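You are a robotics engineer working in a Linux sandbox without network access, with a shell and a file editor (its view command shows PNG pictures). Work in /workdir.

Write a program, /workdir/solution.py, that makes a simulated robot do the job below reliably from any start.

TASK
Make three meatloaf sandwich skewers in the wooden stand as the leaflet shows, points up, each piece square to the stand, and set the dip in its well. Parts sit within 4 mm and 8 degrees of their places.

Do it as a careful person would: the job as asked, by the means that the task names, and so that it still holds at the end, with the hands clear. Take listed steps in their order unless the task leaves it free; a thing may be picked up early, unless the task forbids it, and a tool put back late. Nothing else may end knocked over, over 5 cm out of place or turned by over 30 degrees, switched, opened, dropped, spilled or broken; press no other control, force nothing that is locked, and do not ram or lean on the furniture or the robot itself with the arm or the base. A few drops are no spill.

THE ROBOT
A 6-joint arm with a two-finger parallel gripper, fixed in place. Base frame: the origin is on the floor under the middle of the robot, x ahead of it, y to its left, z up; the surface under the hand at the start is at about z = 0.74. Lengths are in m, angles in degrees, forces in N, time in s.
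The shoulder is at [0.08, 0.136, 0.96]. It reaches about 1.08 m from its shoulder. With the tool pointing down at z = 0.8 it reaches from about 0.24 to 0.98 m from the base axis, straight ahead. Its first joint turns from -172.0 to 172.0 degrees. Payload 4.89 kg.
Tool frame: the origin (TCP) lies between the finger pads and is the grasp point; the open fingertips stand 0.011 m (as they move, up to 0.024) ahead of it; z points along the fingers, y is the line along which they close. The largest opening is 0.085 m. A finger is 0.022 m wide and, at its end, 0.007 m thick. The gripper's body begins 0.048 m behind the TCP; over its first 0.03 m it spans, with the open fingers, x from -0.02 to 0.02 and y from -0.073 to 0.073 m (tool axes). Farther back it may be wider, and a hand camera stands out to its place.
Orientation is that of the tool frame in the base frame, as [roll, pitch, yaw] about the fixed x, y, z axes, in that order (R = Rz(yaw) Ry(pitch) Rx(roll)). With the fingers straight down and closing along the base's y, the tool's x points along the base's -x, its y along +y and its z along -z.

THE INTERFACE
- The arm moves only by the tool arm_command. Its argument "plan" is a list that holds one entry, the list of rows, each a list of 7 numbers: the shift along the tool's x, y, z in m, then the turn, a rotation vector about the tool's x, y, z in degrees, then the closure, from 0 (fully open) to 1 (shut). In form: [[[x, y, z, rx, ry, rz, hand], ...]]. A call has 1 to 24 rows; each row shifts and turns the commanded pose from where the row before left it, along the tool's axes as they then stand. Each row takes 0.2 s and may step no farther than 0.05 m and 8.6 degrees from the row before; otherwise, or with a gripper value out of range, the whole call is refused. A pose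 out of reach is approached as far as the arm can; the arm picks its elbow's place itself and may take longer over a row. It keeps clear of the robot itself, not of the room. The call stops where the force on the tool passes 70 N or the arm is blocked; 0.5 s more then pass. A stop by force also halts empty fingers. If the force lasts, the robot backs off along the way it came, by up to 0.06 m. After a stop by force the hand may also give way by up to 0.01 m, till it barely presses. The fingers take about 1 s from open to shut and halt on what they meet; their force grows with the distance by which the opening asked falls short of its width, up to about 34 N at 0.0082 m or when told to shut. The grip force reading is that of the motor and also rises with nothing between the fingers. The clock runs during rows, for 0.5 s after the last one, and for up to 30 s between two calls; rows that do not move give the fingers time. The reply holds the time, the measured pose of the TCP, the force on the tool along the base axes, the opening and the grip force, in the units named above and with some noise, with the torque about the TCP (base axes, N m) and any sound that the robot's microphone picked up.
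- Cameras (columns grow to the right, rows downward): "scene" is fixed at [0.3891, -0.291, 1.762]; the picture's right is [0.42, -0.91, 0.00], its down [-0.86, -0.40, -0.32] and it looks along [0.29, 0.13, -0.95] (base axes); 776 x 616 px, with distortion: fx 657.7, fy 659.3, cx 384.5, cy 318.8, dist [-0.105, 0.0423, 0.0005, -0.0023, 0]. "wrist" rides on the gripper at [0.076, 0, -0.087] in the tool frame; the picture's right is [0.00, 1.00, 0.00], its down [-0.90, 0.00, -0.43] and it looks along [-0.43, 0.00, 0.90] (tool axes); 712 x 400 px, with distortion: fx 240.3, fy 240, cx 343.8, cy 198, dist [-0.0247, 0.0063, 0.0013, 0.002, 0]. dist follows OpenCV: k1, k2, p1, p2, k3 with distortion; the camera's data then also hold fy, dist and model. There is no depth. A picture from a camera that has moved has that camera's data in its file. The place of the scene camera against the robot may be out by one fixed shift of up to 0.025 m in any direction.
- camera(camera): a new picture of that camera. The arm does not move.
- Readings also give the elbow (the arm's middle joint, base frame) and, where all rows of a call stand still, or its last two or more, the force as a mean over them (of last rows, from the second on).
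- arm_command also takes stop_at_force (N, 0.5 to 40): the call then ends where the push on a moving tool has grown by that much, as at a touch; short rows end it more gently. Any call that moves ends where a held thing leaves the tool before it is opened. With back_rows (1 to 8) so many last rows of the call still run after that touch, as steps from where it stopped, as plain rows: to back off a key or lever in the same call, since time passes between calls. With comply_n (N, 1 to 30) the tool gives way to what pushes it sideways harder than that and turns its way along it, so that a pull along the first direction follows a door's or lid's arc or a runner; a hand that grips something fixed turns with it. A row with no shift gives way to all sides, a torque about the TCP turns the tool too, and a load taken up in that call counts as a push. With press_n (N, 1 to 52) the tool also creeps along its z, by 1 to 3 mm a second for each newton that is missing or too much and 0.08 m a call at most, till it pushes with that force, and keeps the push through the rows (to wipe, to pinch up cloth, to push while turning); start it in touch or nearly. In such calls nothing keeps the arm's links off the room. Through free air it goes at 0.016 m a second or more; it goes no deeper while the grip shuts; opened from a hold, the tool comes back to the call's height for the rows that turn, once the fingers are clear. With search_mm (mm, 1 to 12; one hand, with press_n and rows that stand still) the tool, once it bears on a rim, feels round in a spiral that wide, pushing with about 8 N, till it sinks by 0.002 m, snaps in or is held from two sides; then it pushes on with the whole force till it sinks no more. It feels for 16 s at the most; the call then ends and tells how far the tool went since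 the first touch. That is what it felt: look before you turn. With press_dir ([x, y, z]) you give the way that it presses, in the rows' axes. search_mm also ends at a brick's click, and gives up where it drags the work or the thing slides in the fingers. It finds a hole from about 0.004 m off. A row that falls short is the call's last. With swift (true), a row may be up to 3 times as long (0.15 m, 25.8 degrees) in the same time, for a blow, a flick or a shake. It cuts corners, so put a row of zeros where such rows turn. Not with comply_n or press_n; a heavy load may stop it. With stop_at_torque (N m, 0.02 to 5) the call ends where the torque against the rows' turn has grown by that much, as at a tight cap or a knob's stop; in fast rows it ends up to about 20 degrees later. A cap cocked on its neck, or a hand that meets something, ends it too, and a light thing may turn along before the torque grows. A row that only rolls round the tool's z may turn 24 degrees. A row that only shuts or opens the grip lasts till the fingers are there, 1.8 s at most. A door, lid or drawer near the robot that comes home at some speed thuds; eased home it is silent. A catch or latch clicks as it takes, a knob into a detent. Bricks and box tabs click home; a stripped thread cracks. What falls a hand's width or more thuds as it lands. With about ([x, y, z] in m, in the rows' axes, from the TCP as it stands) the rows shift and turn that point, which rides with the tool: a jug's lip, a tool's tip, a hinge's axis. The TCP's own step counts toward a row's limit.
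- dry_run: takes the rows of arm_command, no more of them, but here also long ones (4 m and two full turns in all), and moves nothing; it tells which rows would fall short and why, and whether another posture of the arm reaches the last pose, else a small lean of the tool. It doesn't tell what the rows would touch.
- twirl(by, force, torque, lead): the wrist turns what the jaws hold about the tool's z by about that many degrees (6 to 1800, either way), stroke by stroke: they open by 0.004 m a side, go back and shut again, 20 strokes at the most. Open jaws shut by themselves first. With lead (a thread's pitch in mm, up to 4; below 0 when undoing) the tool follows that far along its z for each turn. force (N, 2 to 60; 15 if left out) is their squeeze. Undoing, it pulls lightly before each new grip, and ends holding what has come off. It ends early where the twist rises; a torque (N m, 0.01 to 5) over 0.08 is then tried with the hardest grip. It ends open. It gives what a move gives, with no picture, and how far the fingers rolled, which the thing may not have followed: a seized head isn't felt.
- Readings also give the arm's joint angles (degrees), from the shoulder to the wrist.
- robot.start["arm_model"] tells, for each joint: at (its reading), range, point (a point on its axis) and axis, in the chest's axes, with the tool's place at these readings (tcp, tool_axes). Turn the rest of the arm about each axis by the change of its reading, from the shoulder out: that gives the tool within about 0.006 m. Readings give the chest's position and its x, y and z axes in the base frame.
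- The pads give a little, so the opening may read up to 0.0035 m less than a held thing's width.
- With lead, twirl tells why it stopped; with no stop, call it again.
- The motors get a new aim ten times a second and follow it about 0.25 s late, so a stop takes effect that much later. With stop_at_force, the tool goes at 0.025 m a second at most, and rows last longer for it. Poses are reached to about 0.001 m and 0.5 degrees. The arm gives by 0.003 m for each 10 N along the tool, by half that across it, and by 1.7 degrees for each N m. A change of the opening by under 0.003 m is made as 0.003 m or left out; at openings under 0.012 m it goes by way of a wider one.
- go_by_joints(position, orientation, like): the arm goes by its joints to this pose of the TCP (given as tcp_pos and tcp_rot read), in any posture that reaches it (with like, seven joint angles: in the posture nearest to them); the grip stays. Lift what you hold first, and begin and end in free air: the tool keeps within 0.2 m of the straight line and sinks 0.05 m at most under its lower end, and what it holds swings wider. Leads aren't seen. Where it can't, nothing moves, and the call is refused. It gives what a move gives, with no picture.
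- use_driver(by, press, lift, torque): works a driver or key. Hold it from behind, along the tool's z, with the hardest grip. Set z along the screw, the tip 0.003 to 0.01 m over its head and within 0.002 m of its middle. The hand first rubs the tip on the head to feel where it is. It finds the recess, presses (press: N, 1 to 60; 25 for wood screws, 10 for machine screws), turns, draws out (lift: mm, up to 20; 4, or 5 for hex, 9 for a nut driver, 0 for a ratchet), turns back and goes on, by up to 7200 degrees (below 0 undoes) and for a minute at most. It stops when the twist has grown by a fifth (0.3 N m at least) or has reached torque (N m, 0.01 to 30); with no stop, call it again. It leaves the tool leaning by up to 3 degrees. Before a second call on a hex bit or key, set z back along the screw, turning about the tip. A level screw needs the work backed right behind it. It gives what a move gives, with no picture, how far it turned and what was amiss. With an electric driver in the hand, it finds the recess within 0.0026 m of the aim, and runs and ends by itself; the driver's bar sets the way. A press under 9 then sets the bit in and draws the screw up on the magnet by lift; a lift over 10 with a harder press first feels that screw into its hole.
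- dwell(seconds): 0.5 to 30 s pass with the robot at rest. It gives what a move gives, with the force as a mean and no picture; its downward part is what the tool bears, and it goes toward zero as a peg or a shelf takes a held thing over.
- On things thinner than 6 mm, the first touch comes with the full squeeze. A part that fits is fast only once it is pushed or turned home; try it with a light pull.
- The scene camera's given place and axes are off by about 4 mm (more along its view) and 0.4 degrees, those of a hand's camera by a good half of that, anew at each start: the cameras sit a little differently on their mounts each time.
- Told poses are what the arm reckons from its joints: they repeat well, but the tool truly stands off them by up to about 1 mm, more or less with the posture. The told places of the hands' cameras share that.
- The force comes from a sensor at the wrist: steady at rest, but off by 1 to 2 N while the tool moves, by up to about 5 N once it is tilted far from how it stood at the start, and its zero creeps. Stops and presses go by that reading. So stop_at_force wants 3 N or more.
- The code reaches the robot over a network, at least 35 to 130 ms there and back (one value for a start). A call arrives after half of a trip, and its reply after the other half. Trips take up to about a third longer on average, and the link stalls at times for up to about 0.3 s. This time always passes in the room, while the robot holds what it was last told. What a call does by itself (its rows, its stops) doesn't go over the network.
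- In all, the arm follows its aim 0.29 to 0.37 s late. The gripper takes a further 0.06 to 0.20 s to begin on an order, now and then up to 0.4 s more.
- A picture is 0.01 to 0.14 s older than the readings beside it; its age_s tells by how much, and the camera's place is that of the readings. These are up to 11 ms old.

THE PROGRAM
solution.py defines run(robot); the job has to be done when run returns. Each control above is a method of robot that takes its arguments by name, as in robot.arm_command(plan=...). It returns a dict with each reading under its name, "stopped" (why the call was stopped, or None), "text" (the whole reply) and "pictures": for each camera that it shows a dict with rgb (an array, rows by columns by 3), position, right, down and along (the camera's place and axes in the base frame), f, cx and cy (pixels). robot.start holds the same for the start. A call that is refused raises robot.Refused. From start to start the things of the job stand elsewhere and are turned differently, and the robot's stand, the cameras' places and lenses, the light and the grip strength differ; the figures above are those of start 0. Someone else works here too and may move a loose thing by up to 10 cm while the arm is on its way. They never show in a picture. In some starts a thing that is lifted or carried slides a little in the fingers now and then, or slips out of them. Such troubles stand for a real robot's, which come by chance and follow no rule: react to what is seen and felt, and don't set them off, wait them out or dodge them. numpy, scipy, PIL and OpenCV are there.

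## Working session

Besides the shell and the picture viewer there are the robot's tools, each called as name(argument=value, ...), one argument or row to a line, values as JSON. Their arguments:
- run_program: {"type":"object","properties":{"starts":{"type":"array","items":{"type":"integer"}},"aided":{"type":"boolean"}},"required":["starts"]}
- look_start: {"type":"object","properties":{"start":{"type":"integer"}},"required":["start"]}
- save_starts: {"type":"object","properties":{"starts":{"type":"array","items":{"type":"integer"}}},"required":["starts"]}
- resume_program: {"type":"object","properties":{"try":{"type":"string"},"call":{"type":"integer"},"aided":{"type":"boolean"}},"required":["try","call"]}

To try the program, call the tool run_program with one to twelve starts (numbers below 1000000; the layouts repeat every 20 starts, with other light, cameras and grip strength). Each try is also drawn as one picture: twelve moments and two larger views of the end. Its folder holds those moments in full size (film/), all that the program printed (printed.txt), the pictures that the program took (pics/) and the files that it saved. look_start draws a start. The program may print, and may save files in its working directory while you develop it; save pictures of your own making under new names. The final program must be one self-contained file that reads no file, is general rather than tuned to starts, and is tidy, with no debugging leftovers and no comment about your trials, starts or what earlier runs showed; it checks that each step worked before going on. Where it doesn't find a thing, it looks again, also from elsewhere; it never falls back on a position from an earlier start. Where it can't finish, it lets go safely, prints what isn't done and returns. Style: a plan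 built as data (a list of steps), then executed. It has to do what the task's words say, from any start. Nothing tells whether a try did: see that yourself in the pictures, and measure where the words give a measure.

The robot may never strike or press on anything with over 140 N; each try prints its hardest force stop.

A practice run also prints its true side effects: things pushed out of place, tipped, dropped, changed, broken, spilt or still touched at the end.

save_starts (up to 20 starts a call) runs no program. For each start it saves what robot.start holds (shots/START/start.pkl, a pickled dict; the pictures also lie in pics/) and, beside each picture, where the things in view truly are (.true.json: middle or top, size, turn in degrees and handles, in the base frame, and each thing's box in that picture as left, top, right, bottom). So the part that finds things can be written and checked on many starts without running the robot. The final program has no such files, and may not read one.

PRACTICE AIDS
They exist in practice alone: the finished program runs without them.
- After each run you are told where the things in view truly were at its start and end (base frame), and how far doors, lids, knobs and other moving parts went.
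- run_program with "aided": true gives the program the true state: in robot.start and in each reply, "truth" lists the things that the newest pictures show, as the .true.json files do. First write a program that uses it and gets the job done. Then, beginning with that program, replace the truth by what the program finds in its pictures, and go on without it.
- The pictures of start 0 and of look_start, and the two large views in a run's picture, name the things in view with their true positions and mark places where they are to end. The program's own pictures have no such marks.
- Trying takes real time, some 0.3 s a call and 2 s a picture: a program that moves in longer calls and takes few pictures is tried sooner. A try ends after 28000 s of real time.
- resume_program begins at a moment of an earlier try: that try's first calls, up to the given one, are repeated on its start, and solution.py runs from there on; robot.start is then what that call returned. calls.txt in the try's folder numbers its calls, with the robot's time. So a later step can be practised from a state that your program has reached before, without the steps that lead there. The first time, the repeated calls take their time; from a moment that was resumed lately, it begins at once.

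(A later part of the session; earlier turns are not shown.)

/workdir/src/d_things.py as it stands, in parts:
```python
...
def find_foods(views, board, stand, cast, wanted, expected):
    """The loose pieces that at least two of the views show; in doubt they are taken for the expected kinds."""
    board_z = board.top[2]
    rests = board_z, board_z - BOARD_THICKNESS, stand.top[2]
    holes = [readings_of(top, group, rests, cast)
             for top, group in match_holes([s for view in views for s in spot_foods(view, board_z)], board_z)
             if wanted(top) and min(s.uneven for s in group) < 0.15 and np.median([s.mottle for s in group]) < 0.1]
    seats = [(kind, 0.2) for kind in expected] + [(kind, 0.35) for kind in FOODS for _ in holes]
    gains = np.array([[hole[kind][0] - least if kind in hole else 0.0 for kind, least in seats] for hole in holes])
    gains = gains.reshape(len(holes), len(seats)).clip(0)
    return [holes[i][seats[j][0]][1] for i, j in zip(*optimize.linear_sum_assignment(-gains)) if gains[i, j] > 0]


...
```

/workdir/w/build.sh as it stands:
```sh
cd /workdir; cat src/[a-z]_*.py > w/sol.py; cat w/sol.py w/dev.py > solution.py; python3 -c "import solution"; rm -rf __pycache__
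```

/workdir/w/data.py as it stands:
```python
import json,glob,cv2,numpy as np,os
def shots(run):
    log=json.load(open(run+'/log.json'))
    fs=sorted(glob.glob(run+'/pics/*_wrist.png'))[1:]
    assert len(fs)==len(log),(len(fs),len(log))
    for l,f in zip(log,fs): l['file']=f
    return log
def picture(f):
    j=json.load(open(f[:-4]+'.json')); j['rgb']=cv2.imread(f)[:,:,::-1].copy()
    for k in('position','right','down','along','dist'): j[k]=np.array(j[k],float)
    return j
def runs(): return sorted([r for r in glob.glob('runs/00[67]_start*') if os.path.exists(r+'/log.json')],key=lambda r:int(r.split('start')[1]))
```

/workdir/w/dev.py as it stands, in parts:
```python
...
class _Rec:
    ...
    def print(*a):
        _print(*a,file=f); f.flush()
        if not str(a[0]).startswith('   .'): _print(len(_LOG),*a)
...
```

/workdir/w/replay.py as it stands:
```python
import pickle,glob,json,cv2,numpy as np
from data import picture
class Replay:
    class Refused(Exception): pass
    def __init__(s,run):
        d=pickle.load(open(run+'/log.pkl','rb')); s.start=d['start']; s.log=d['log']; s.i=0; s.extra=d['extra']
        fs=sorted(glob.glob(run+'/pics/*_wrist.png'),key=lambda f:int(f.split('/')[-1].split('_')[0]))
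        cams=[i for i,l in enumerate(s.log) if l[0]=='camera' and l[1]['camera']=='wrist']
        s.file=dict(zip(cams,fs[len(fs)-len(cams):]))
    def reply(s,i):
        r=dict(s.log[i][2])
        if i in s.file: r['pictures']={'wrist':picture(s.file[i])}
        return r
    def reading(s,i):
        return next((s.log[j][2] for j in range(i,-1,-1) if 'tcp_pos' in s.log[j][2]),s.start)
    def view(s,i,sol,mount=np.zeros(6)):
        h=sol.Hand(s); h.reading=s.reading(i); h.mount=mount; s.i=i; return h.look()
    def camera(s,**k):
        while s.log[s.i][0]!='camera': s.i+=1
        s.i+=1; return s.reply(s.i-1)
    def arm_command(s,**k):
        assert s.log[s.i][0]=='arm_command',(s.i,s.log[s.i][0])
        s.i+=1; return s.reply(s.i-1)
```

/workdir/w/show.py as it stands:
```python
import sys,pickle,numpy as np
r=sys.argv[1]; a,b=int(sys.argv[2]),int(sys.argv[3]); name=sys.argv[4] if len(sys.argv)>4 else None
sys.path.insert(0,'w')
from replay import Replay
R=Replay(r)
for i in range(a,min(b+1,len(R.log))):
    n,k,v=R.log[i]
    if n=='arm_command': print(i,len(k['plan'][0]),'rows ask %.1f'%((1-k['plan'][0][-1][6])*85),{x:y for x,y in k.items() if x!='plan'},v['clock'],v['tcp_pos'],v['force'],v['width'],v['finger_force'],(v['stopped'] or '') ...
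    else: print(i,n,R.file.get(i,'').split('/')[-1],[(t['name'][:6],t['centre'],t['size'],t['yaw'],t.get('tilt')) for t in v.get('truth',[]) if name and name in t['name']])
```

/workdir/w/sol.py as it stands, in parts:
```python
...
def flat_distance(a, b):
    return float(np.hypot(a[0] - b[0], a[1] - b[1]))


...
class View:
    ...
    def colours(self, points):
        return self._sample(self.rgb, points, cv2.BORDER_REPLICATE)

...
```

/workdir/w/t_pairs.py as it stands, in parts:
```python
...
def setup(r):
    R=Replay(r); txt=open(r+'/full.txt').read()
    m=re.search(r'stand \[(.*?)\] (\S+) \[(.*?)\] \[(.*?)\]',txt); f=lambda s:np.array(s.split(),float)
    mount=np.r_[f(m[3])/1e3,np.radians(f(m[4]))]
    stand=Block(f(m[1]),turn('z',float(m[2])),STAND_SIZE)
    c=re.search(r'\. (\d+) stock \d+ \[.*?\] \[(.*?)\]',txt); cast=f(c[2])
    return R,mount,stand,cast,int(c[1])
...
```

```bash
cd /workdir && sed -i 's/min(s.uneven for s in group) < 0.15/min(s.uneven for s in group) < 0.06/' src/d_things.py && sh w/build.sh && python3 w/t_pairs.py 'runs/018*' | cut -c1-200; cp -r src w/src_v3
```

```text
018_start42 [178, 180] MISSED toast square [0.636, 0.148, 0.758] 24
pieces 242
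```

run_program(
  starts=[47,50,51,53,54,56,57,59],
  aided=true,
)

```text
start 47: the program ran to its end; ended at 937 s after 739 calls; force stops 0; side effects: none; picture: runs/019_start47/film.png
truly, at the start (base frame, m): dip pot middle [0.595, -0.354, 0.771], turned -91.0 degrees; toast square middle [0.601, 0.069, 0.759], turned 66.0 degrees; toast square middle [0.618, 0.256, 0.759], turned 75.0 degrees; steel skewer middle [0.81, 0.019, 0.804], turned -90.0 degrees; meatloaf square middle [0.826, -0.156, 0.76], turned 48.0 degrees; tomato slice middle [0.618, -0.165, 0.757], turned 91.0 degrees; toast square middle [0.633, 0.143, 0.759], turned -16.0 degrees; toast square middle [0.841, 0.286, 0.759], turned 69.0 degrees; steel skewer middle [0.81, -0.026, 0.804], turned -90.0 degrees; meatloaf square middle [0.586, -0.099, 0.76], turned -15.0 degrees; cheese square middle [0.674, -0.267, 0.757], turned -19.0 degrees; toast square middle [0.761, 0.203, 0.759], turned -164.0 degrees; toast square middle [0.821, 0.098, 0.759], turned -165.0 degrees; steel skewer middle [0.81, -0.071, 0.804], turned -90.0 degrees; meatloaf square middle [0.823, -0.314, 0.76], turned -15.0 degrees; cucumber slice middle [0.725, -0.455, 0.745], turned 94.0 degrees
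truly, at the end (base frame, m): dip pot middle [0.711, -0.161, 0.775], turned -5.0 degrees; toast square middle [0.711, 0.058, 0.823], turned 0.0 degrees; toast square middle [0.71, -0.014, 0.783], turned 0.0 degrees; steel skewer middle [0.71, 0.058, 0.808], turned -90.0 degrees; meatloaf square middle [0.71, -0.086, 0.798], turned 0.0 degrees; tomato slice middle [0.71, 0.057, 0.811], turned 5.0 degrees; toast square middle [0.71, 0.057, 0.783], turned -89.0 degrees; toast square middle [0.71, -0.015, 0.823], turned 0.0 degrees; steel skewer middle [0.71, -0.015, 0.808], turned -90.0 degrees; meatloaf square middle [0.71, -0.014, 0.798], turned -90.0 degrees; cheese square middle [0.71, -0.015, 0.811], turned -90.0 degrees; toast square middle [0.71, -0.087, 0.783], turned -90.0 degrees; toast square middle [0.71, -0.087, 0.823], turned -180.0 degrees; steel skewer middle [0.709, -0.087, 0.808], turned -90.0 degrees; meatloaf square middle [0.71, 0.057, 0.798], turned -90.0 degrees; cucumber slice middle [0.71, -0.086, 0.811], turned 14.0 degrees
524 thread toast on skewer 1 as layer 4: the toast slipped out of the fingers
676 set the dip in its well: the dip is not where it was
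739 The three skewers and the dip are in the stand.

start 50: the program ran to its end; ended at 966 s after 684 calls; force stops 0; side effects: none; picture: runs/019_start50/film.png
truly, at the start (base frame, m): dip pot middle [0.657, -0.438, 0.771], turned -91.0 degrees; toast square middle [0.511, -0.039, 0.759], turned -98.0 degrees; toast square middle [0.53, 0.117, 0.759], turned 173.0 degrees; steel skewer middle [0.71, -0.132, 0.804], turned -90.0 degrees; meatloaf square middle [0.594, -0.591, 0.748], turned -176.0 degrees; tomato slice middle [0.716, -0.308, 0.757], turned 173.0 degrees; toast square middle [0.495, 0.033, 0.759], turned 78.0 degrees; toast square middle [0.595, 0.095, 0.759], turned -85.0 degrees; steel skewer middle [0.71, -0.177, 0.804], turned -90.0 degrees; meatloaf square middle [0.584, -0.398, 0.76], turned -94.0 degrees; cheese square middle [0.465, -0.281, 0.757], turned 83.0 degrees; toast square middle [0.699, 0.022, 0.759], turned -61.0 degrees; toast square middle [0.667, 0.121, 0.759], turned -118.0 degrees; steel skewer middle [0.71, -0.222, 0.804], turned -90.0 degrees; meatloaf square middle [0.727, -0.385, 0.76], turned 163.0 degrees; cucumber slice middle [0.454, -0.631, 0.745], turned -34.0 degrees
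truly, at the end (base frame, m): dip pot middle [0.61, -0.313, 0.775], turned -174.0 degrees; toast square middle [0.609, -0.236, 0.823], turned -180.0 degrees; toast square middle [0.609, -0.165, 0.783], turned 90.0 degrees; steel skewer middle [0.61, -0.093, 0.808], turned -90.0 degrees; meatloaf square middle [0.61, -0.165, 0.798], turned -180.0 degrees; tomato slice middle [0.61, -0.093, 0.811], turned -102.0 degrees; toast square middle [0.61, -0.164, 0.823], turned 90.0 degrees; toast square middle [0.61, -0.094, 0.783], turned 0.0 degrees; steel skewer middle [0.609, -0.166, 0.808], turned -91.0 degrees; meatloaf square middle [0.61, -0.237, 0.798], turned -90.0 degrees; cheese square middle [0.609, -0.165, 0.811], turned 0.0 degrees; toast square middle [0.611, -0.093, 0.823], turned 0.0 degrees; toast square middle [0.609, -0.236, 0.783], turned -178.0 degrees; steel skewer middle [0.61, -0.236, 0.808], turned -90.0 degrees; meatloaf square middle [0.61, -0.093, 0.798], turned 90.0 degrees; cucumber slice middle [0.61, -0.237, 0.811], turned 52.0 degrees
390 thread tomato on skewer 1 as layer 3: the tomato slipped out of the fingers
684 The three skewers and the dip are in the stand.

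start 51: the program ran to its end; ended at 1309 s after 775 calls; force stops 0; side effects: sk dip on the floor; picture: runs/019_start51/film.png
truly, at the start (base frame, m): dip pot middle [0.542, -0.268, 0.771], turned -130.0 degrees; toast square middle [0.818, -0.115, 0.759], turned -84.0 degrees; toast square middle [0.705, 0.039, 0.759], turned -13.0 degrees; steel skewer middle [0.81, -0.181, 0.804], turned -90.0 degrees; meatloaf square middle [0.602, -0.442, 0.76], turned 81.0 degrees; tomato slice middle [0.737, -0.64, 0.745], turned -117.0 degrees; toast square middle [0.742, -0.065, 0.759], turned -102.0 degrees; toast square middle [0.776, 0.084, 0.759], turned -100.0 degrees; steel skewer middle [0.81, -0.226, 0.804], turned -90.0 degrees; meatloaf square middle [0.623, -0.27, 0.76], turned -172.0 degrees; cheese square middle [0.827, -0.628, 0.752], turned -160.0 degrees; toast square middle [0.806, -0.037, 0.759], turned -92.0 degrees; toast square middle [0.858, 0.028, 0.756], turned 175.0 degrees; steel skewer middle [0.81, -0.271, 0.804], turned -90.0 degrees; meatloaf square middle [0.702, -0.526, 0.76], turned -100.0 degrees; cucumber slice middle [0.628, -0.603, 0.757], turned 141.0 degrees
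truly, at the end (base frame, m): toast square middle [0.743, -0.107, 0.759], turned -84.0 degrees; toast square middle [0.631, 0.045, 0.759], turned -12.0 degrees; steel skewer middle [0.636, -0.136, 0.808], turned -89.0 degrees; meatloaf square middle [0.532, -0.437, 0.76], turned 81.0 degrees; tomato slice middle [0.737, -0.64, 0.745], turned -117.0 degrees; toast square middle [0.669, -0.059, 0.759], turned -102.0 degrees; toast square middle [0.701, 0.091, 0.759], turned -99.0 degrees; steel skewer middle [0.595, -0.015, 0.754], turned -178.0 degrees; meatloaf square middle [0.552, -0.265, 0.76], turned -172.0 degrees; cheese square middle [0.795, -0.628, 0.745], turned -111.0 degrees; toast square middle [0.732, -0.03, 0.759], turned -91.0 degrees; toast square middle [0.836, 0.033, 0.747], turned 156.0 degrees; steel skewer middle [0.638, -0.209, 0.808], turned -92.0 degrees; meatloaf square middle [0.637, -0.519, 0.76], turned -98.0 degrees; cucumber slice middle [0.565, -0.598, 0.757], turned 143.0 degrees; skewer stand middle [0.638, -0.249, 0.764], turned -89.0 degrees
209 stand skewer 2 in its hole: the skewer did not go into its hole
solution.py:1735: RuntimeWarning: invalid value encountered in arccos
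  dbg('take stray', grasp.position, heading(grasp.axes), np.degrees(np.arccos(-grasp.axes[:, 2] @ skewer.axes[:, 2])), grasp.opening, grasp.merit)
337 stand skewer 3 in its hole: the skewer does not show clearly
461 stand skewer 3 in its hole: the fingers cannot get at the skewer
566 stand skewer 3 in its hole: the fingers cannot get at the skewer
621 stand skewer 3 in its hole: the fingers cannot get at the skewer
686 stand skewer 3 in its hole: the fingers cannot get at the skewer
751 stand skewer 3 in its hole: the fingers cannot get at the skewer
775 Not done: stand skewer 3 in its hole; thread toast on skewer 1 as layer 1; thread toast on skewer 2 as layer 1; thread toast on skewer 3 as layer 1; thread meatloaf on skewer 1 as layer 2; thread meatloaf on skewer 2 as layer 2; thread meatloaf on skewer 3 as layer 2; thread tomato on skewer 1 as layer 3; thread cheese on skewer 2 as layer 3; thread cucumber on skewer 3 as layer 3; thread toast on skewer 1 as layer 4; thread toast on skewer 2 as layer 4; thread toast on skewer 3 as layer 4; set the dip in its well; take the hand away

start 53: the program ran to its end; ended at 987 s after 684 calls; force stops 0; side effects: none; picture: runs/019_start53/film.png
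truly, at the start (base frame, m): dip pot middle [0.501, -0.387, 0.771], turned -3.0 degrees; toast square middle [0.537, 0.017, 0.759], turned -172.0 degrees; toast square middle [0.592, 0.149, 0.758], turned -86.0 degrees; steel skewer middle [0.76, -0.131, 0.804], turned -90.0 degrees; meatloaf square middle [0.522, -0.202, 0.76], turned 69.0 degrees; tomato slice middle [0.792, -0.579, 0.745], turned -175.0 degrees; toast square middle [0.666, 0.026, 0.759], turned -9.0 degrees; toast square middle [0.805, 0.12, 0.757], turned -5.0 degrees; steel skewer middle [0.76, -0.176, 0.804], turned -90.0 degrees; meatloaf square middle [0.577, -0.436, 0.76], turned 65.0 degrees; cheese square middle [0.759, -0.301, 0.757], turned -7.0 degrees; toast square middle [0.762, -0.024, 0.759], turned 67.0 degrees; toast square middle [0.553, -0.051, 0.759], turned 93.0 degrees; steel skewer middle [0.76, -0.221, 0.804], turned -90.0 degrees; meatloaf square middle [0.659, -0.428, 0.76], turned 24.0 degrees; cucumber slice middle [0.591, -0.644, 0.745], turned 133.0 degrees
truly, at the end (base frame, m): dip pot middle [0.661, -0.313, 0.775], turned -87.0 degrees; toast square middle [0.659, -0.092, 0.823], turned -180.0 degrees; toast square middle [0.66, -0.236, 0.823], turned -90.0 degrees; steel skewer middle [0.66, -0.092, 0.808], turned -90.0 degrees; meatloaf square middle [0.66, -0.092, 0.798], turned 0.0 degrees; tomato slice middle [0.66, -0.092, 0.811], turned -84.0 degrees; toast square middle [0.66, -0.163, 0.783], turned -91.0 degrees; toast square middle [0.66, -0.094, 0.783], turned -90.0 degrees; steel skewer middle [0.66, -0.165, 0.808], turned -90.0 degrees; meatloaf square middle [0.66, -0.236, 0.798], turned 1.0 degrees; cheese square middle [0.66, -0.164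, 0.811], turned -90.0 degrees; toast square middle [0.661, -0.236, 0.783], turned 0.0 degrees; toast square middle [0.66, -0.164, 0.823], turned -180.0 degrees; steel skewer middle [0.66, -0.237, 0.808], turned -90.0 degrees; meatloaf square middle [0.661, -0.165, 0.798], turned 90.0 degrees; cucumber slice middle [0.661, -0.238, 0.811], turned -143.0 degrees
684 The three skewers and the dip are in the stand.

start 54: the program ran to its end; ended at 1056 s after 726 calls; force stops 0; side effects: none; picture: runs/019_start54/film.png
truly, at the start (base frame, m): dip pot middle [0.434, -0.205, 0.771], turned 29.0 degrees; toast square middle [0.563, 0.189, 0.759], turned 168.0 degrees; toast square middle [0.495, 0.22, 0.759], turned -8.0 degrees; steel skewer middle [0.66, 0.019, 0.804], turned -90.0 degrees; meatloaf square middle [0.391, -0.367, 0.76], turned 119.0 degrees; tomato slice middle [0.563, -0.41, 0.755], turned 161.0 degrees; toast square middle [0.663, 0.163, 0.759], turned 158.0 degrees; toast square middle [0.552, 0.302, 0.757], turned -5.0 degrees; steel skewer middle [0.66, -0.026, 0.804], turned -90.0 degrees; meatloaf square middle [0.545, -0.273, 0.76], turned -84.0 degrees; cheese square middle [0.617, -0.294, 0.757], turned -67.0 degrees; toast square middle [0.699, 0.244, 0.759], turned 91.0 degrees; toast square middle [0.633, 0.245, 0.759], turned -94.0 degrees; steel skewer middle [0.66, -0.071, 0.804], turned -90.0 degrees; meatloaf square middle [0.658, -0.443, 0.748], turned 31.0 degrees; cucumber slice middle [0.48, -0.383, 0.757], turned 88.0 degrees
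truly, at the end (base frame, m): dip pot middle [0.56, -0.163, 0.775], turned -55.0 degrees; toast square middle [0.561, 0.057, 0.823], turned 90.0 degrees; toast square middle [0.559, -0.086, 0.783], turned -90.0 degrees; steel skewer middle [0.56, 0.057, 0.808], turned -90.0 degrees; meatloaf square middle [0.559, -0.016, 0.798], turned 180.0 degrees; tomato slice middle [0.561, 0.057, 0.811], turned 180.0 degrees; toast square middle [0.56, -0.015, 0.823], turned 90.0 degrees; toast square middle [0.559, -0.087, 0.823], turned -1.0 degrees; steel skewer middle [0.56, -0.015, 0.808], turned -89.0 degrees; meatloaf square middle [0.56, 0.057, 0.798], turned 0.0 degrees; cheese square middle [0.559, -0.015, 0.811], turned 0.0 degrees; toast square middle [0.56, 0.056, 0.783], turned -180.0 degrees; toast square middle [0.561, -0.015, 0.783], turned -180.0 degrees; steel skewer middle [0.56, -0.087, 0.808], turned -90.0 degrees; meatloaf square middle [0.56, -0.086, 0.798], turned -1.0 degrees; skewer stand middle [0.56, -0.055, 0.764], turned -90.0 degrees
541 thread toast on skewer 1 as layer 4: the toast is not where it was
726 The three skewers and the dip are in the stand.

start 56: the program ran to its end; ended at 962 s after 703 calls; force stops 0; side effects: none; picture: runs/019_start56/film.png
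truly, at the start (base frame, m): dip pot middle [0.534, -0.279, 0.771], turned -19.0 degrees; toast square middle [0.588, 0.138, 0.759], turned -173.0 degrees; toast square middle [0.571, -0.008, 0.759], turned -179.0 degrees; steel skewer middle [0.76, -0.031, 0.804], turned -90.0 degrees; meatloaf square middle [0.783, -0.486, 0.748], turned 80.0 degrees; tomato slice middle [0.671, -0.484, 0.745], turned 54.0 degrees; toast square middle [0.772, 0.037, 0.759], turned 78.0 degrees; toast square middle [0.662, 0.181, 0.759], turned 91.0 degrees; steel skewer middle [0.76, -0.076, 0.804], turned -90.0 degrees; meatloaf square middle [0.581, -0.484, 0.754], turned -25.0 degrees; cheese square middle [0.745, -0.265, 0.757], turned -168.0 degrees; toast square middle [0.697, 0.092, 0.759], turned 128.0 degrees; toast square middle [0.786, 0.197, 0.759], turned 158.0 degrees; steel skewer middle [0.76, -0.121, 0.804], turned -90.0 degrees; meatloaf square middle [0.663, -0.341, 0.76], turned -93.0 degrees; cucumber slice middle [0.491, -0.426, 0.757], turned -66.0 degrees
truly, at the end (base frame, m): dip pot middle [0.659, -0.213, 0.775], turned -103.0 degrees; toast square middle [0.66, -0.138, 0.783], turned -89.0 degrees; toast square middle [0.659, -0.065, 0.783], turned -90.0 degrees; steel skewer middle [0.66, 0.007, 0.808], turned -90.0 degrees; meatloaf square middle [0.66, -0.138, 0.798], turned 91.0 degrees; tomato slice middle [0.66, 0.007, 0.811], turned 79.0 degrees; toast square middle [0.66, 0.008, 0.823], turned 0.0 degrees; toast square middle [0.66, 0.007, 0.783], turned -180.0 degrees; steel skewer middle [0.659, -0.065, 0.808], turned -90.0 degrees; meatloaf square middle [0.66, -0.066, 0.798], turned -89.0 degrees; cheese square middle [0.659,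 -0.066, 0.811], turned -90.0 degrees; toast square middle [0.66, -0.138, 0.823], turned -180.0 degrees; toast square middle [0.659, -0.065, 0.823], turned 90.0 degrees; steel skewer middle [0.66, -0.138, 0.808], turned -90.0 degrees; meatloaf square middle [0.66, 0.008, 0.798], turned -180.0 degrees; cucumber slice middle [0.66, -0.137, 0.811], turned -147.0 degrees
629 set the dip in its well: the dip is not where it was
703 The three skewers and the dip are in the stand.

start 57: the program ran to its end; ended at 953 s after 690 calls; force stops 0; side effects: none; picture: runs/019_start57/film.png
truly, at the start (base frame, m): dip pot middle [0.765, -0.326, 0.771], turned 84.0 degrees; toast square middle [0.578, -0.054, 0.759], turned 84.0 degrees; toast square middle [0.786, 0.104, 0.759], turned 85.0 degrees; steel skewer middle [0.76, -0.081, 0.804], turned -90.0 degrees; meatloaf square middle [0.753, -0.416, 0.76], turned 29.0 degrees; tomato slice middle [0.603, -0.503, 0.757], turned 140.0 degrees; toast square middle [0.535, 0.097, 0.759], turned -51.0 degrees; toast square middle [0.679, 0.166, 0.759], turned 120.0 degrees; steel skewer middle [0.76, -0.126, 0.804], turned -90.0 degrees; meatloaf square middle [0.505, -0.162, 0.76], turned 54.0 degrees; cheese square middle [0.665, -0.421, 0.757], turned 9.0 degrees; toast square middle [0.743, -0.014, 0.759], turned 74.0 degrees; toast square middle [0.806, 0.176, 0.757], turned -44.0 degrees; steel skewer middle [0.76, -0.171, 0.804], turned -90.0 degrees; meatloaf square middle [0.736, -0.55, 0.748], turned -174.0 degrees; cucumber slice middle [0.494, -0.292, 0.757], turned 104.0 degrees
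truly, at the end (base frame, m): dip pot middle [0.66, -0.262, 0.775], turned 0.0 degrees; toast square middle [0.659, -0.114, 0.783], turned 0.0 degrees; toast square middle [0.66, -0.043, 0.783], turned 0.0 degrees; steel skewer middle [0.66, -0.042, 0.808], turned -90.0 degrees; meatloaf square middle [0.661, -0.115, 0.798], turned 90.0 degrees; tomato slice middle [0.661, -0.043, 0.811], turned -142.0 degrees; toast square middle [0.661, -0.115, 0.823], turned 0.0 degrees; toast square middle [0.66, -0.043, 0.823], turned 180.0 degrees; steel skewer middle [0.66, -0.114, 0.808], turned -90.0 degrees; meatloaf square middle [0.66, -0.186, 0.798], turned 90.0 degrees; cheese square middle [0.66, -0.115, 0.811], turned 90.0 degrees; toast square middle [0.659, -0.187, 0.783], turned -1.0 degrees; toast square middle [0.66, -0.187, 0.823], turned -90.0 degrees; steel skewer middle [0.659, -0.187, 0.808], turned -90.0 degrees; meatloaf square middle [0.661, -0.043, 0.798], turned -90.0 degrees; cucumber slice middle [0.66, -0.187, 0.811], turned -172.0 degrees
361 thread meatloaf on skewer 3 as layer 2: the meatloaf slipped out of the fingers
690 The three skewers and the dip are in the stand.

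start 59: the program ran to its end; ended at 897 s after 692 calls; force stops 0; side effects: none; picture: runs/019_start59/film.png
truly, at the start (base frame, m): dip pot middle [0.847, -0.429, 0.771], turned -63.0 degrees; toast square middle [0.721, 0.255, 0.756], turned 99.0 degrees; toast square middle [0.623, 0.216, 0.759], turned -137.0 degrees; steel skewer middle [0.81, -0.031, 0.804], turned -90.0 degrees; meatloaf square middle [0.797, -0.196, 0.76], turned 48.0 degrees; tomato slice middle [0.812, -0.319, 0.757], turned -13.0 degrees; toast square middle [0.741, 0.182, 0.759], turned 56.0 degrees; toast square middle [0.806, 0.089, 0.759], turned 71.0 degrees; steel skewer middle [0.81, -0.076, 0.804], turned -90.0 degrees; meatloaf square middle [0.739, -0.495, 0.748], turned 63.0 degrees; cheese square middle [0.646, -0.499, 0.745], turned 92.0 degrees; toast square middle [0.597, 0.043, 0.759], turned 34.0 degrees; toast square middle [0.834, 0.235, 0.759], turned 53.0 degrees; steel skewer middle [0.81, -0.121, 0.804], turned -90.0 degrees; meatloaf square middle [0.567, -0.113, 0.76], turned -67.0 degrees; cucumber slice middle [0.562, -0.397, 0.757], turned 110.0 degrees
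truly, at the end (base frame, m): dip pot middle [0.71, -0.214, 0.775], turned -148.0 degrees; toast square middle [0.71, -0.136, 0.823], turned 90.0 degrees; toast square middle [0.711, -0.065, 0.823], turned -90.0 degrees; steel skewer middle [0.711, 0.007, 0.808], turned -90.0 degrees; meatloaf square middle [0.71, -0.136, 0.798], turned 90.0 degrees; tomato slice middle [0.71, 0.007, 0.811], turned 62.0 degrees; toast square middle [0.71, 0.008, 0.783], turned 1.0 degrees; toast square middle [0.71, -0.064, 0.783], turned 0.0 degrees; steel skewer middle [0.71, -0.065, 0.808], turned -90.0 degrees; meatloaf square middle [0.71, -0.066, 0.798], turned 0.0 degrees; cheese square middle [0.71, -0.064, 0.811], turned 90.0 degrees; toast square middle [0.71, -0.138, 0.783], turned 90.0 degrees; toast square middle [0.71, 0.008, 0.823], turned 0.0 degrees; steel skewer middle [0.709, -0.137, 0.808], turned -89.0 degrees; meatloaf square middle [0.711, 0.007, 0.798], turned 0.0 degrees; cucumber slice middle [0.71, -0.137, 0.811], turned -165.0 degrees
192 thread toast on skewer 2 as layer 1: the toast slipped out of the fingers
692 The three skewers and the dip are in the stand.
```

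View /workdir/runs/019_start51/film.png

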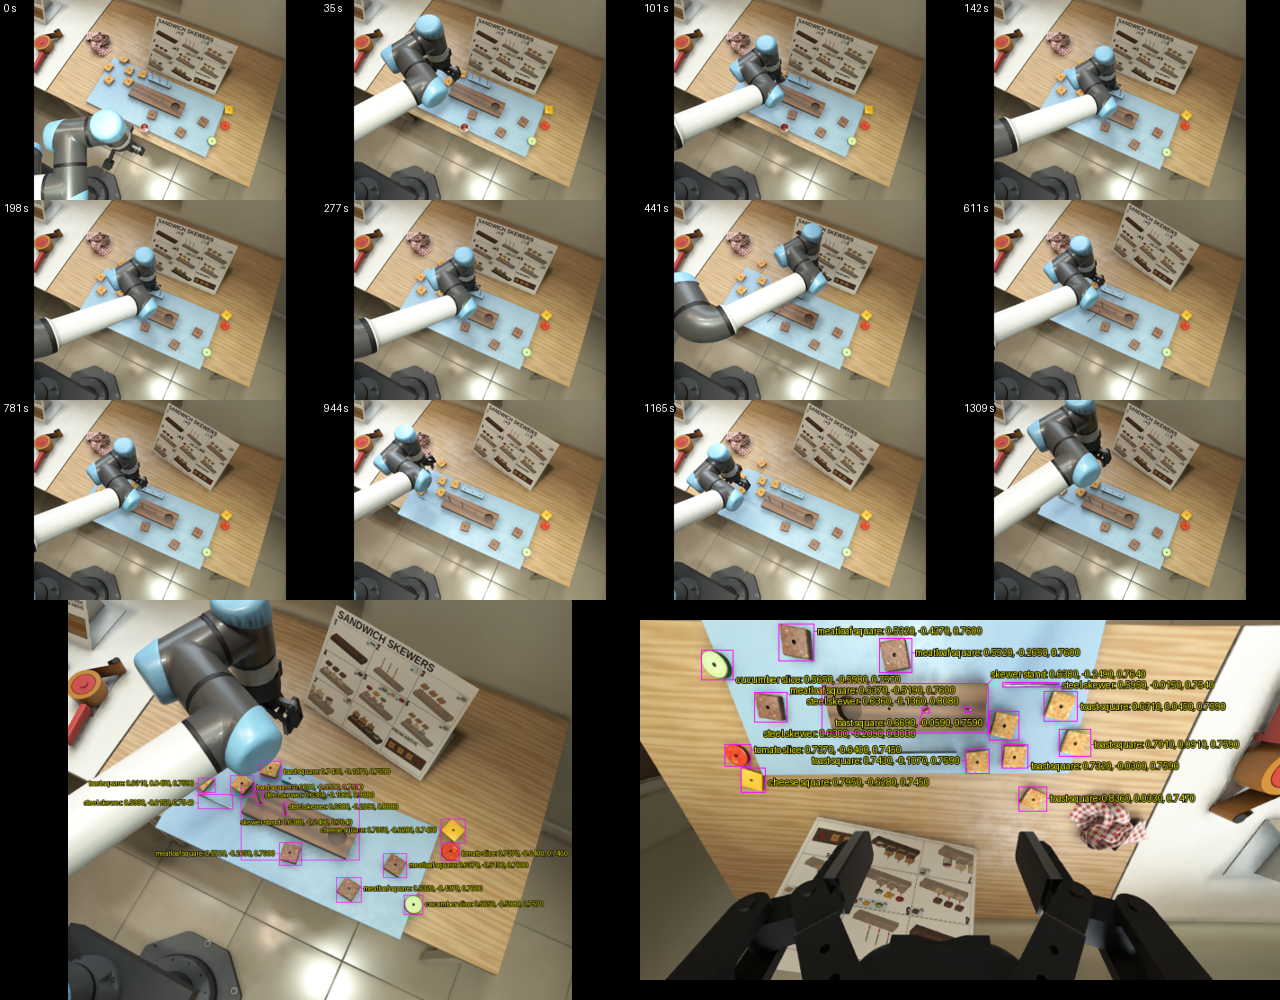

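```bash
cd /workdir && sed -n 1,62p runs/019_start51/full.txt | cut -c1-190
```

```text
   . 0 STEP find the stand 0.0
   . 21 stand [ 0.7097 -0.254   0.7751] 0.052051492699546474 [ 2.5737 -0.6295 -4.5633] [-0.1828  0.1518 -0.1087]
   . 21 STEP find the rack and the parts 26.7
   . 38 rack score 0.4710968454003658 [np.float64(0.32125268620760894)]
   . 38 stock 13 [] [-0.0137 -0.0193] [ 0.1005  0.0285 -0.004 ]
   . 38 STEP stand skewer 1 in its hole 47.6
   . 45 fit_stand [0.625  0.125  0.1313] 0.68
   . 45 shaft [-0.4  1.2] [ 0.3438 -1.8908] [0.4761 0.2737 0.4786] [0.4795 0.2771 0.4809]
   . 51 grip skewer 0.0 0.0044 34.5 [-0.1, 0.2, 0.9]
   . 56 hole [ 0.1339 -0.0893  0.    ]
   . 59 sunk (0.0, 0.0) [-0.3046  0.1246  3.1985] [ -0.5046   0.1246 -19.6015] [-0.5, 0.0, 0.1]
   . 68 fit_stand [ 0.1875  0.2813 -0.0562] 0.73
   . 68 shaft [0. 0.] [-1.0313 -0.1719] [0.5341 0.5441 0.4449] [0.5391 0.5575 0.4482]
   . 68 STEP stand skewer 2 in its hole 106.9
   . 74 fit_stand [ 0.5    -0.0156  0.1406] 0.69
   . 74 shaft [-0.4  1.2] [ 0.1719 -1.8908] [0.4632 0.2894 0.5179] [0.4786 0.2948 0.5221]
   . 80 grip skewer 0.0 0.0044 33.9 [-0.6, 0.4, -0.4]
   . 85 hole None
   . 86 stopped stopped in row 2: the force on the tool changed by as much a [3.1, -0.6, -0.4] [ 0.7107 -0.2144  0.8695] 0.0044 33.9
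   . 88 stopped stopped in row 2: the force on the tool changed by as much a [1.1, -0.3, 0.7] [ 0.7104 -0.2139  0.8708] 0.0044 34.2
   . 91 stopped stopped in row 6: the force on the tool changed by as much a [0.4, -0.4, -0.2] [ 0.7102 -0.2142  0.8722] 0.0044 34.2
   . 91 sunk (0.0, 0.0) [ 0.0879 -0.0498  4.9005] [ 0.0876 -0.3826  1.4   ] [0.4, -0.4, -0.2]
   . 94 stopped stopped in row 5: the force on the tool changed by as much a [0.7, 0.1, 0.4] [ 0.7091 -0.2138  0.8722] 0.0044 34.0
   . 94 sunk (-0.0011, 0.0) [-1.0779  0.0508  3.1996] [-0.8453  0.0176  1.3994] [0.7, 0.1, 0.4]
   . 99 stopped stopped in row 4: the force on the tool changed by as much a [-0.1, 0.1, -0.8] [ 0.7112 -0.2146  0.8723] 0.0044 34.3
   . 99 sunk (0.0011, 0.0) [ 1.1205 -0.2829  2.6009] [ 1.0876 -0.7826  1.5   ] [-0.1, 0.1, -0.8]
   . 103 stopped stopped in row 4: the force on the tool changed by as much a [0.3, -0.7, 0.1] [ 0.7101 -0.215   0.8724] 0.0044 33.5
   . 103 sunk (0.0, -0.001) [ 0.0218 -0.9821  2.6991] [-0.0124 -1.1826  1.6   ] [0.3, -0.7, 0.1]
   . 107 stopped stopped in row 4: the force on the tool changed by as much a [0.1, -0.5, -1.0] [ 0.7106 -0.2137  0.8722] 0.0044 34.1
   . 107 sunk (0.0, 0.001) [-0.2128  0.8181  2.8   ] [0.6543 0.1181 1.3994] [0.1, -0.5, -1.0]
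   . 112 stopped stopped in row 5: the force on the tool changed by as much a [0.5, 0.1, -0.9] [ 0.7085 -0.2153  0.8723] 0.0044 34.1
   . 112 sunk (-0.0011, -0.001) [-1.0443 -1.0148  2.4991] [-1.1114 -1.3148  1.4989] [0.5, 0.1, -0.9]
   . 117 stopped stopped in row 5: the force on the tool changed by as much a [0.0, -0.9, 0.1] [ 0.7091 -0.2126  0.8722] 0.0044 34.2
   . 117 sunk (-0.0011, 0.001) [-1.0128  1.651   2.7005] [-0.6785  1.2181  1.3991] [0.0, -0.9, 0.1]
   . 122 stopped stopped in row 5: the force on the tool changed by as much a [0.1, 0.5, -0.5] [ 0.711  -0.215   0.8721] 0.0044 34.3
   . 122 sunk (0.0011, -0.001) [ 0.8543 -1.0148  3.3992] [ 1.2215 -1.0148  1.2989] [0.1, 0.5, -0.5]
   . 127 stopped stopped in row 4: the force on the tool changed by as much a [0.3, -0.5, -0.3] [ 0.711  -0.213   0.8723] 0.0044 34.5
   . 127 sunk (0.0011, 0.001) [1.0543 1.5181 2.6994] [1.2215 0.8181 1.4991] [0.3, -0.5, -0.3]
   . 131 stopped stopped in row 5: the force on the tool changed by as much a [0.4, -0.6, 0.7] [ 0.7067 -0.2138  0.8719] 0.0044 35.1
   . 131 sunk (-0.0022, 0.0) [-2.0443  0.1181  2.7994] [-2.9114  0.0181  1.0991] [0.4, -0.6, 0.7]
   . 136 stopped stopped in row 5: the force on the tool changed by as much a [0.6, -0.3, -0.3] [ 0.7125 -0.214   0.8721] 0.0044 34.1
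   . 136 sunk (0.0022, 0.0) [ 2.6872 -0.0819  2.8   ] [ 2.7215 -0.1819  1.2991] [0.6, -0.3, -0.3]
   . 141 stopped stopped in row 5: the force on the tool changed by as much a [0.9, 0.0, -0.5] [ 0.7067 -0.2152  0.8721] 0.0044 34.3
   . 141 sunk (-0.0022, -0.001) [-3.0443 -0.8148  2.6991] [-2.9114 -1.2148  1.2989] [0.9, 0.0, -0.5]
   . 146 stopped stopped in row 5: the force on the tool changed by as much a [0.0, -0.3, -0.1] [ 0.7077 -0.2131  0.872 ] 0.0044 34.2
   . 146 sunk (-0.0022, 0.001) [-2.2457  1.4181  2.7994] [-2.0785  0.7181  1.1991] [0.0, -0.3, -0.1]
   . 151 stopped stopped in row 5: the force on the tool changed by as much a [0.5, 0.0, -0.5] [ 0.7122 -0.2153  0.8723] 0.0044 35.1
   . 151 sunk (0.0022, -0.001) [ 1.9887 -1.2147  3.3989] [ 2.4215 -1.3148  1.4989] [0.5, 0.0, -0.5]
   . 154 stopped stopped in row 5: the force on the tool changed by as much a [0.6, -0.7, 0.1] [ 0.7121 -0.2134  0.8721] 0.0044 34.3
   . 154 sunk (0.0022, 0.001) [2.1215 0.851  3.2996] [2.3215 0.4181 1.2991] [0.6, -0.7, 0.1]
   . 158 stopped stopped in row 5: the force on the tool changed by as much a [0.8, -0.2, 0.0] [ 0.7056 -0.2143  0.8717] 0.0044 34.0
   . 158 sunk (-0.0033, 0.0) [-3.4443  0.3181  2.9994] [-4.0114 -0.4819  0.8991] [0.8, -0.2, 0.0]
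   . 161 stopped stopped in row 5: the force on the tool changed by as much a [0.1, 0.0, -0.6] [ 0.713  -0.214   0.8722] 0.0044 34.3
   . 161 sunk (0.0033, 0.0) [3.1872 0.3181 2.9   ] [ 3.2215 -0.1819  1.3991] [0.1, 0.0, -0.6]
   . 165 stopped stopped in row 5: the force on the tool changed by as much a [0.8, -0.2, 0.6] [ 0.7063 -0.2151  0.8722] 0.0044 33.4
   . 165 sunk (-0.0033, -0.001) [-3.6443 -1.1148  2.9991] [-3.3114 -1.1148  1.3989] [0.8, -0.2, 0.6]
   . 170 stopped stopped in row 5: the force on the tool changed by as much a [-0.1, -0.6, 0.2] [ 0.7068 -0.2131  0.8719] 0.0044 34.4
   . 170 sunk (-0.0033, 0.001) [-3.4128  1.351   3.0005] [-2.9785  0.7181  1.0991] [-0.1, -0.6, 0.2]
   . 175 stopped stopped in row 6: the force on the tool changed by as much a [0.4, 0.1, -0.9] [ 0.7136 -0.2158  0.8721] 0.0044 34.3
   . 175 sunk (0.0033, -0.001) [ 3.5873 -1.6155  3.6998] [ 3.8215 -1.8148  1.2989] [0.4, 0.1, -0.9]
   . 180 stopped stopped in row 3: the force on the tool changed by as much a [0.7, -0.8, 0.2] [ 0.7129 -0.2127  0.8726] 0.0044 34.3
   . 180 sunk (0.0033, 0.001) [3.5215 1.151  3.1996] [3.1215 1.1181 1.7991] [0.7, -0.8, 0.2]
```

```bash
cd /workdir && python3 w/show.py runs/019_start51 73 88 stand | cut -c1-230; python3 - <<'E'
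import sys; sys.path.insert(0,'/workdir/w')
from replay import Replay
R=Replay('/workdir/runs/019_start51')
for i in (73,78,79,80,81,82,83,84,85,86):
    v=R.log[i][2]; print(i,[(t['name'][:8],t['centre']) for t in v.get('truth',[]) if 'dip' in t['name'] or 'steel' in t['name']], [l for l in v['text'].split('\n') if 'sound' in l.lower() or 'thud' in l.lower()])
E
```

```text
73 camera 089_wrist.png []
74 2 rows ask 18.0 {} 113.5 [0.8258, -0.3104, 0.9051] [0.4, 0.4, -0.5] 0.018 0.1  {}
75 3 rows ask 18.0 {} 114.9 [0.8096, -0.2246, 0.9048] [-0.7, 0.1, 0.0] 0.018 0.0  {}
76 2 rows ask 18.0 {} 116.1 [0.8099, -0.2245, 0.8964] [-0.6, 0.0, 0.3] 0.018 0.1  {}
77 16 rows ask 18.0 {'stop_at_force': 3.5} 120.0 [0.8101, -0.2244, 0.8243] [-0.4, 0.6, -0.3] 0.018 0.1  {}
78 2 rows ask 0.0 {} 121.8 [0.8101, -0.2244, 0.8243] [-0.5, 0.4, -0.2] 0.0044 34.1  {}
79 1 rows ask 0.0 {} 122.7 [0.8101, -0.2244, 0.8243] [-0.6, 0.4, -0.4] 0.0044 33.9  {}
80 7 rows ask 0.0 {} 124.9 [0.8099, -0.2244, 0.8643] [-0.2, 0.4, -0.3] 0.0044 33.8  {}
81 2 rows ask 0.0 {} 126.1 [0.8101, -0.2244, 0.8683] [-0.3, -0.2, -0.4] 0.0044 33.8  {}
82 4 rows ask 0.0 {} 127.7 [0.7114, -0.2141, 0.869] [6.2, -0.3, 0.1] 0.0044 34.0  {}
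83 2 rows ask 0.0 {} 128.8 [0.711, -0.2142, 0.8694] [3.5, -0.1, 5.7] 0.0044 34.6  {}
84 camera 103_wrist.png []
85 6 rows ask 0.0 {'stop_at_force': 3.5} 130.1 [0.7107, -0.2144, 0.8695] [3.1, -0.6, -0.4] 0.0044 33.9 stopped in row 2: the force on the tool changed by as much as was aske {}
86 2 rows ask 0.0 {} 131.2 [0.7102, -0.2141, 0.8703] [4.0, -1.0, -3.5] 0.0044 33.8  {}
87 2 rows ask 0.0 {'stop_at_force': 3.5} 132.3 [0.7104, -0.2139, 0.8708] [1.1, -0.3, 0.7] 0.0044 34.2 stopped in row 2: the force on the tool changed by as much as was aske {}
88 2 rows ask 0.0 {} 133.5 [0.7104, -0.214, 0.8718] [0.7, -0.3, -5.6] 0.0044 34.3  {}
73 [('dip pot', [0.542, -0.268, 0.771]), ('steel sk', [0.709, -0.143, 0.808]), ('steel sk', [0.81, -0.226, 0.804]), ('steel sk', [0.81, -0.271, 0.804])] []
78 [('dip pot', [0.542, -0.268, 0.771]), ('steel sk', [0.709, -0.143, 0.808]), ('steel sk', [0.81, -0.225, 0.804]), ('steel sk', [0.81, -0.271, 0.804])] []
79 [('dip pot', [0.542, -0.268, 0.771]), ('steel sk', [0.709, -0.143, 0.808]), ('steel sk', [0.81, -0.225, 0.804]), ('steel sk', [0.81, -0.271, 0.804])] []
80 [('dip pot', [0.542, -0.268, 0.771]), ('steel sk', [0.709, -0.143, 0.808]), ('steel sk', [0.809, -0.225, 0.808]), ('steel sk', [0.81, -0.271, 0.804])] []
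81 [('dip pot', [0.542, -0.268, 0.771]), ('steel sk', [0.709, -0.143, 0.808]), ('steel sk', [0.809, -0.225, 0.812]), ('steel sk', [0.81, -0.271, 0.804])] []
82 [('dip pot', [0.396, -0.264, 0.069]), ('steel sk', [0.636, -0.136, 0.808]), ('steel sk', [0.725, -0.216, 0.812]), ('steel sk', [0.737, -0.264, 0.804])] ['heard: thud']
83 [('dip pot', [0.724, -0.21, 0.019]), ('steel sk', [0.636, -0.136, 0.808]), ('steel sk', [0.725, -0.215, 0.812]), ('steel sk', [0.737, -0.264, 0.804])] ['heard: thud']
84 [('dip pot', [0.724, -0.21, 0.019]), ('steel sk', [0.636, -0.136, 0.808]), ('steel sk', [0.725, -0.215, 0.812]), ('steel sk', [0.737, -0.264, 0.804])] []
85 [('dip pot', [0.724, -0.21, 0.019]), ('steel sk', [0.636, -0.136, 0.808]), ('steel sk', [0.725, -0.215, 0.813]), ('steel sk', [0.737, -0.264, 0.804])] []
86 [('dip pot', [0.724, -0.21, 0.019]), ('steel sk', [0.636, -0.136, 0.808]), ('steel sk', [0.724, -0.215, 0.813]), ('steel sk', [0.737, -0.264, 0.804])] []
```

```bash
cd /workdir && python3 - <<'E'
import sys,cv2,numpy as np; sys.path.insert(0,'w')
from replay import Replay
ims=[]
for r,idx in (('runs/019_start51',(55,84)),('runs/019_start47',None),('runs/018_start42',None),('runs/019_start50',None)):
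    R=Replay(r)
    idx=idx or [i for i in sorted(R.file) if R.reading(i)['finger_force']>20][:2]
    for i in idx: ims.append(cv2.resize(cv2.imread(R.file[i])[120:400,270:420],None,fx=1.3,fy=1.3*1.6/1.6)); print(r,i,R.file[i][-14:])
M=np.hstack(ims); cv2.imwrite('w/v.png',M); print(M.shape)
E
```

```text
runs/019_start51 55 /068_wrist.png
runs/019_start51 84 /103_wrist.png
runs/019_start47 55 /068_wrist.png
runs/019_start47 86 /104_wrist.png
runs/018_start42 55 /068_wrist.png
runs/018_start42 86 /105_wrist.png
runs/019_start50 55 /069_wrist.png
runs/019_start50 86 /106_wrist.png
(364, 1560, 3)
```

View /workdir/w/v.png

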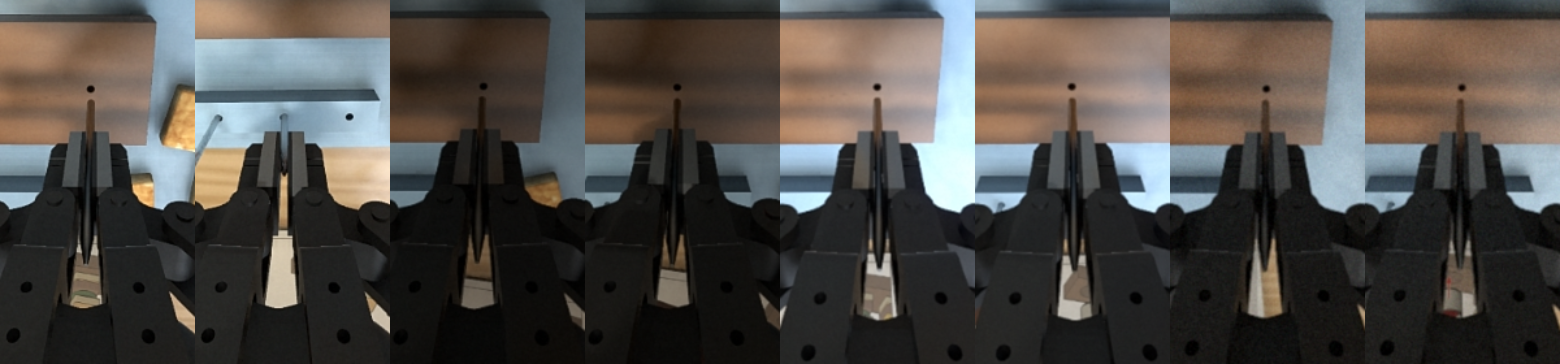

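```bash
cd /workdir && cat > w/t_point.py <<'E'
import sys,numpy as np,glob,os,pickle,cv2
sys.path.insert(0,'w')
import sol; from sol import *
from t_pairs import setup
def cases(pats):
  for r in [r for g in pats for r in sorted(glob.glob(g)) if os.path.exists(r+'/full.txt') and 'stock' in open(r+'/full.txt').read()]:
    R,mount,stand,cast,n0=setup(r)
    for i in sorted(R.file):
        rd=R.reading(i)
        if rd['finger_force']>20 and rd['width']<.008 and rd['width']>.003 and abs(abs(rd['tcp_rot'][0])-180)<3 and abs(rd['tcp_rot'][1])<4:
            T=[t for t in R.log[i][2].get('truth',[]) if 'steel' in t['name']]
            t=min(T,key=lambda t:flat_distance(t['centre'],rd['tcp_pos']),default=None)
            yield r,i,R.view(i,sol,mount),rd,(None if t is None else t['centre'][2]+.0525-rd['tcp_pos'][2])
if __name__=='__main__':
    strips=[]
    for r,i,v,rd,true in cases(sys.argv[1:]):
        ax=Rotation.from_euler('xyz',rd['tcp_rot'],degrees=True).as_matrix(); p=np.array(rd['tcp_pos'])
        g=np.stack(np.broadcast_arrays(0.,np.arange(-.005,.0051,.00025)[None],np.arange(-.05,.03,.00025)[:,None]),-1)
        c=v.colours(p+g@ax.T); strips.append(np.clip(255*(c/255)**.5,0,255))
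        if true is None or abs(true-.032)>.002: print(r,i,true)
    print(len(strips)); strips=strips[::max(1,len(strips)//72+1)][:72]
    while len(strips)%36: strips.append(strips[0]*0)
    cv2.imwrite('w/v.png',np.vstack([np.hstack(strips[k:k+36]) for k in range(0,len(strips),36)])[...,::-1].astype(np.uint8))
E
python3 w/t_point.py 'runs/015*' 'runs/018*' 'runs/019*'
```

```text
runs/019_start51 84 -0.004899999999999904
runs/019_start51 280 0.019299999999999984
54
```

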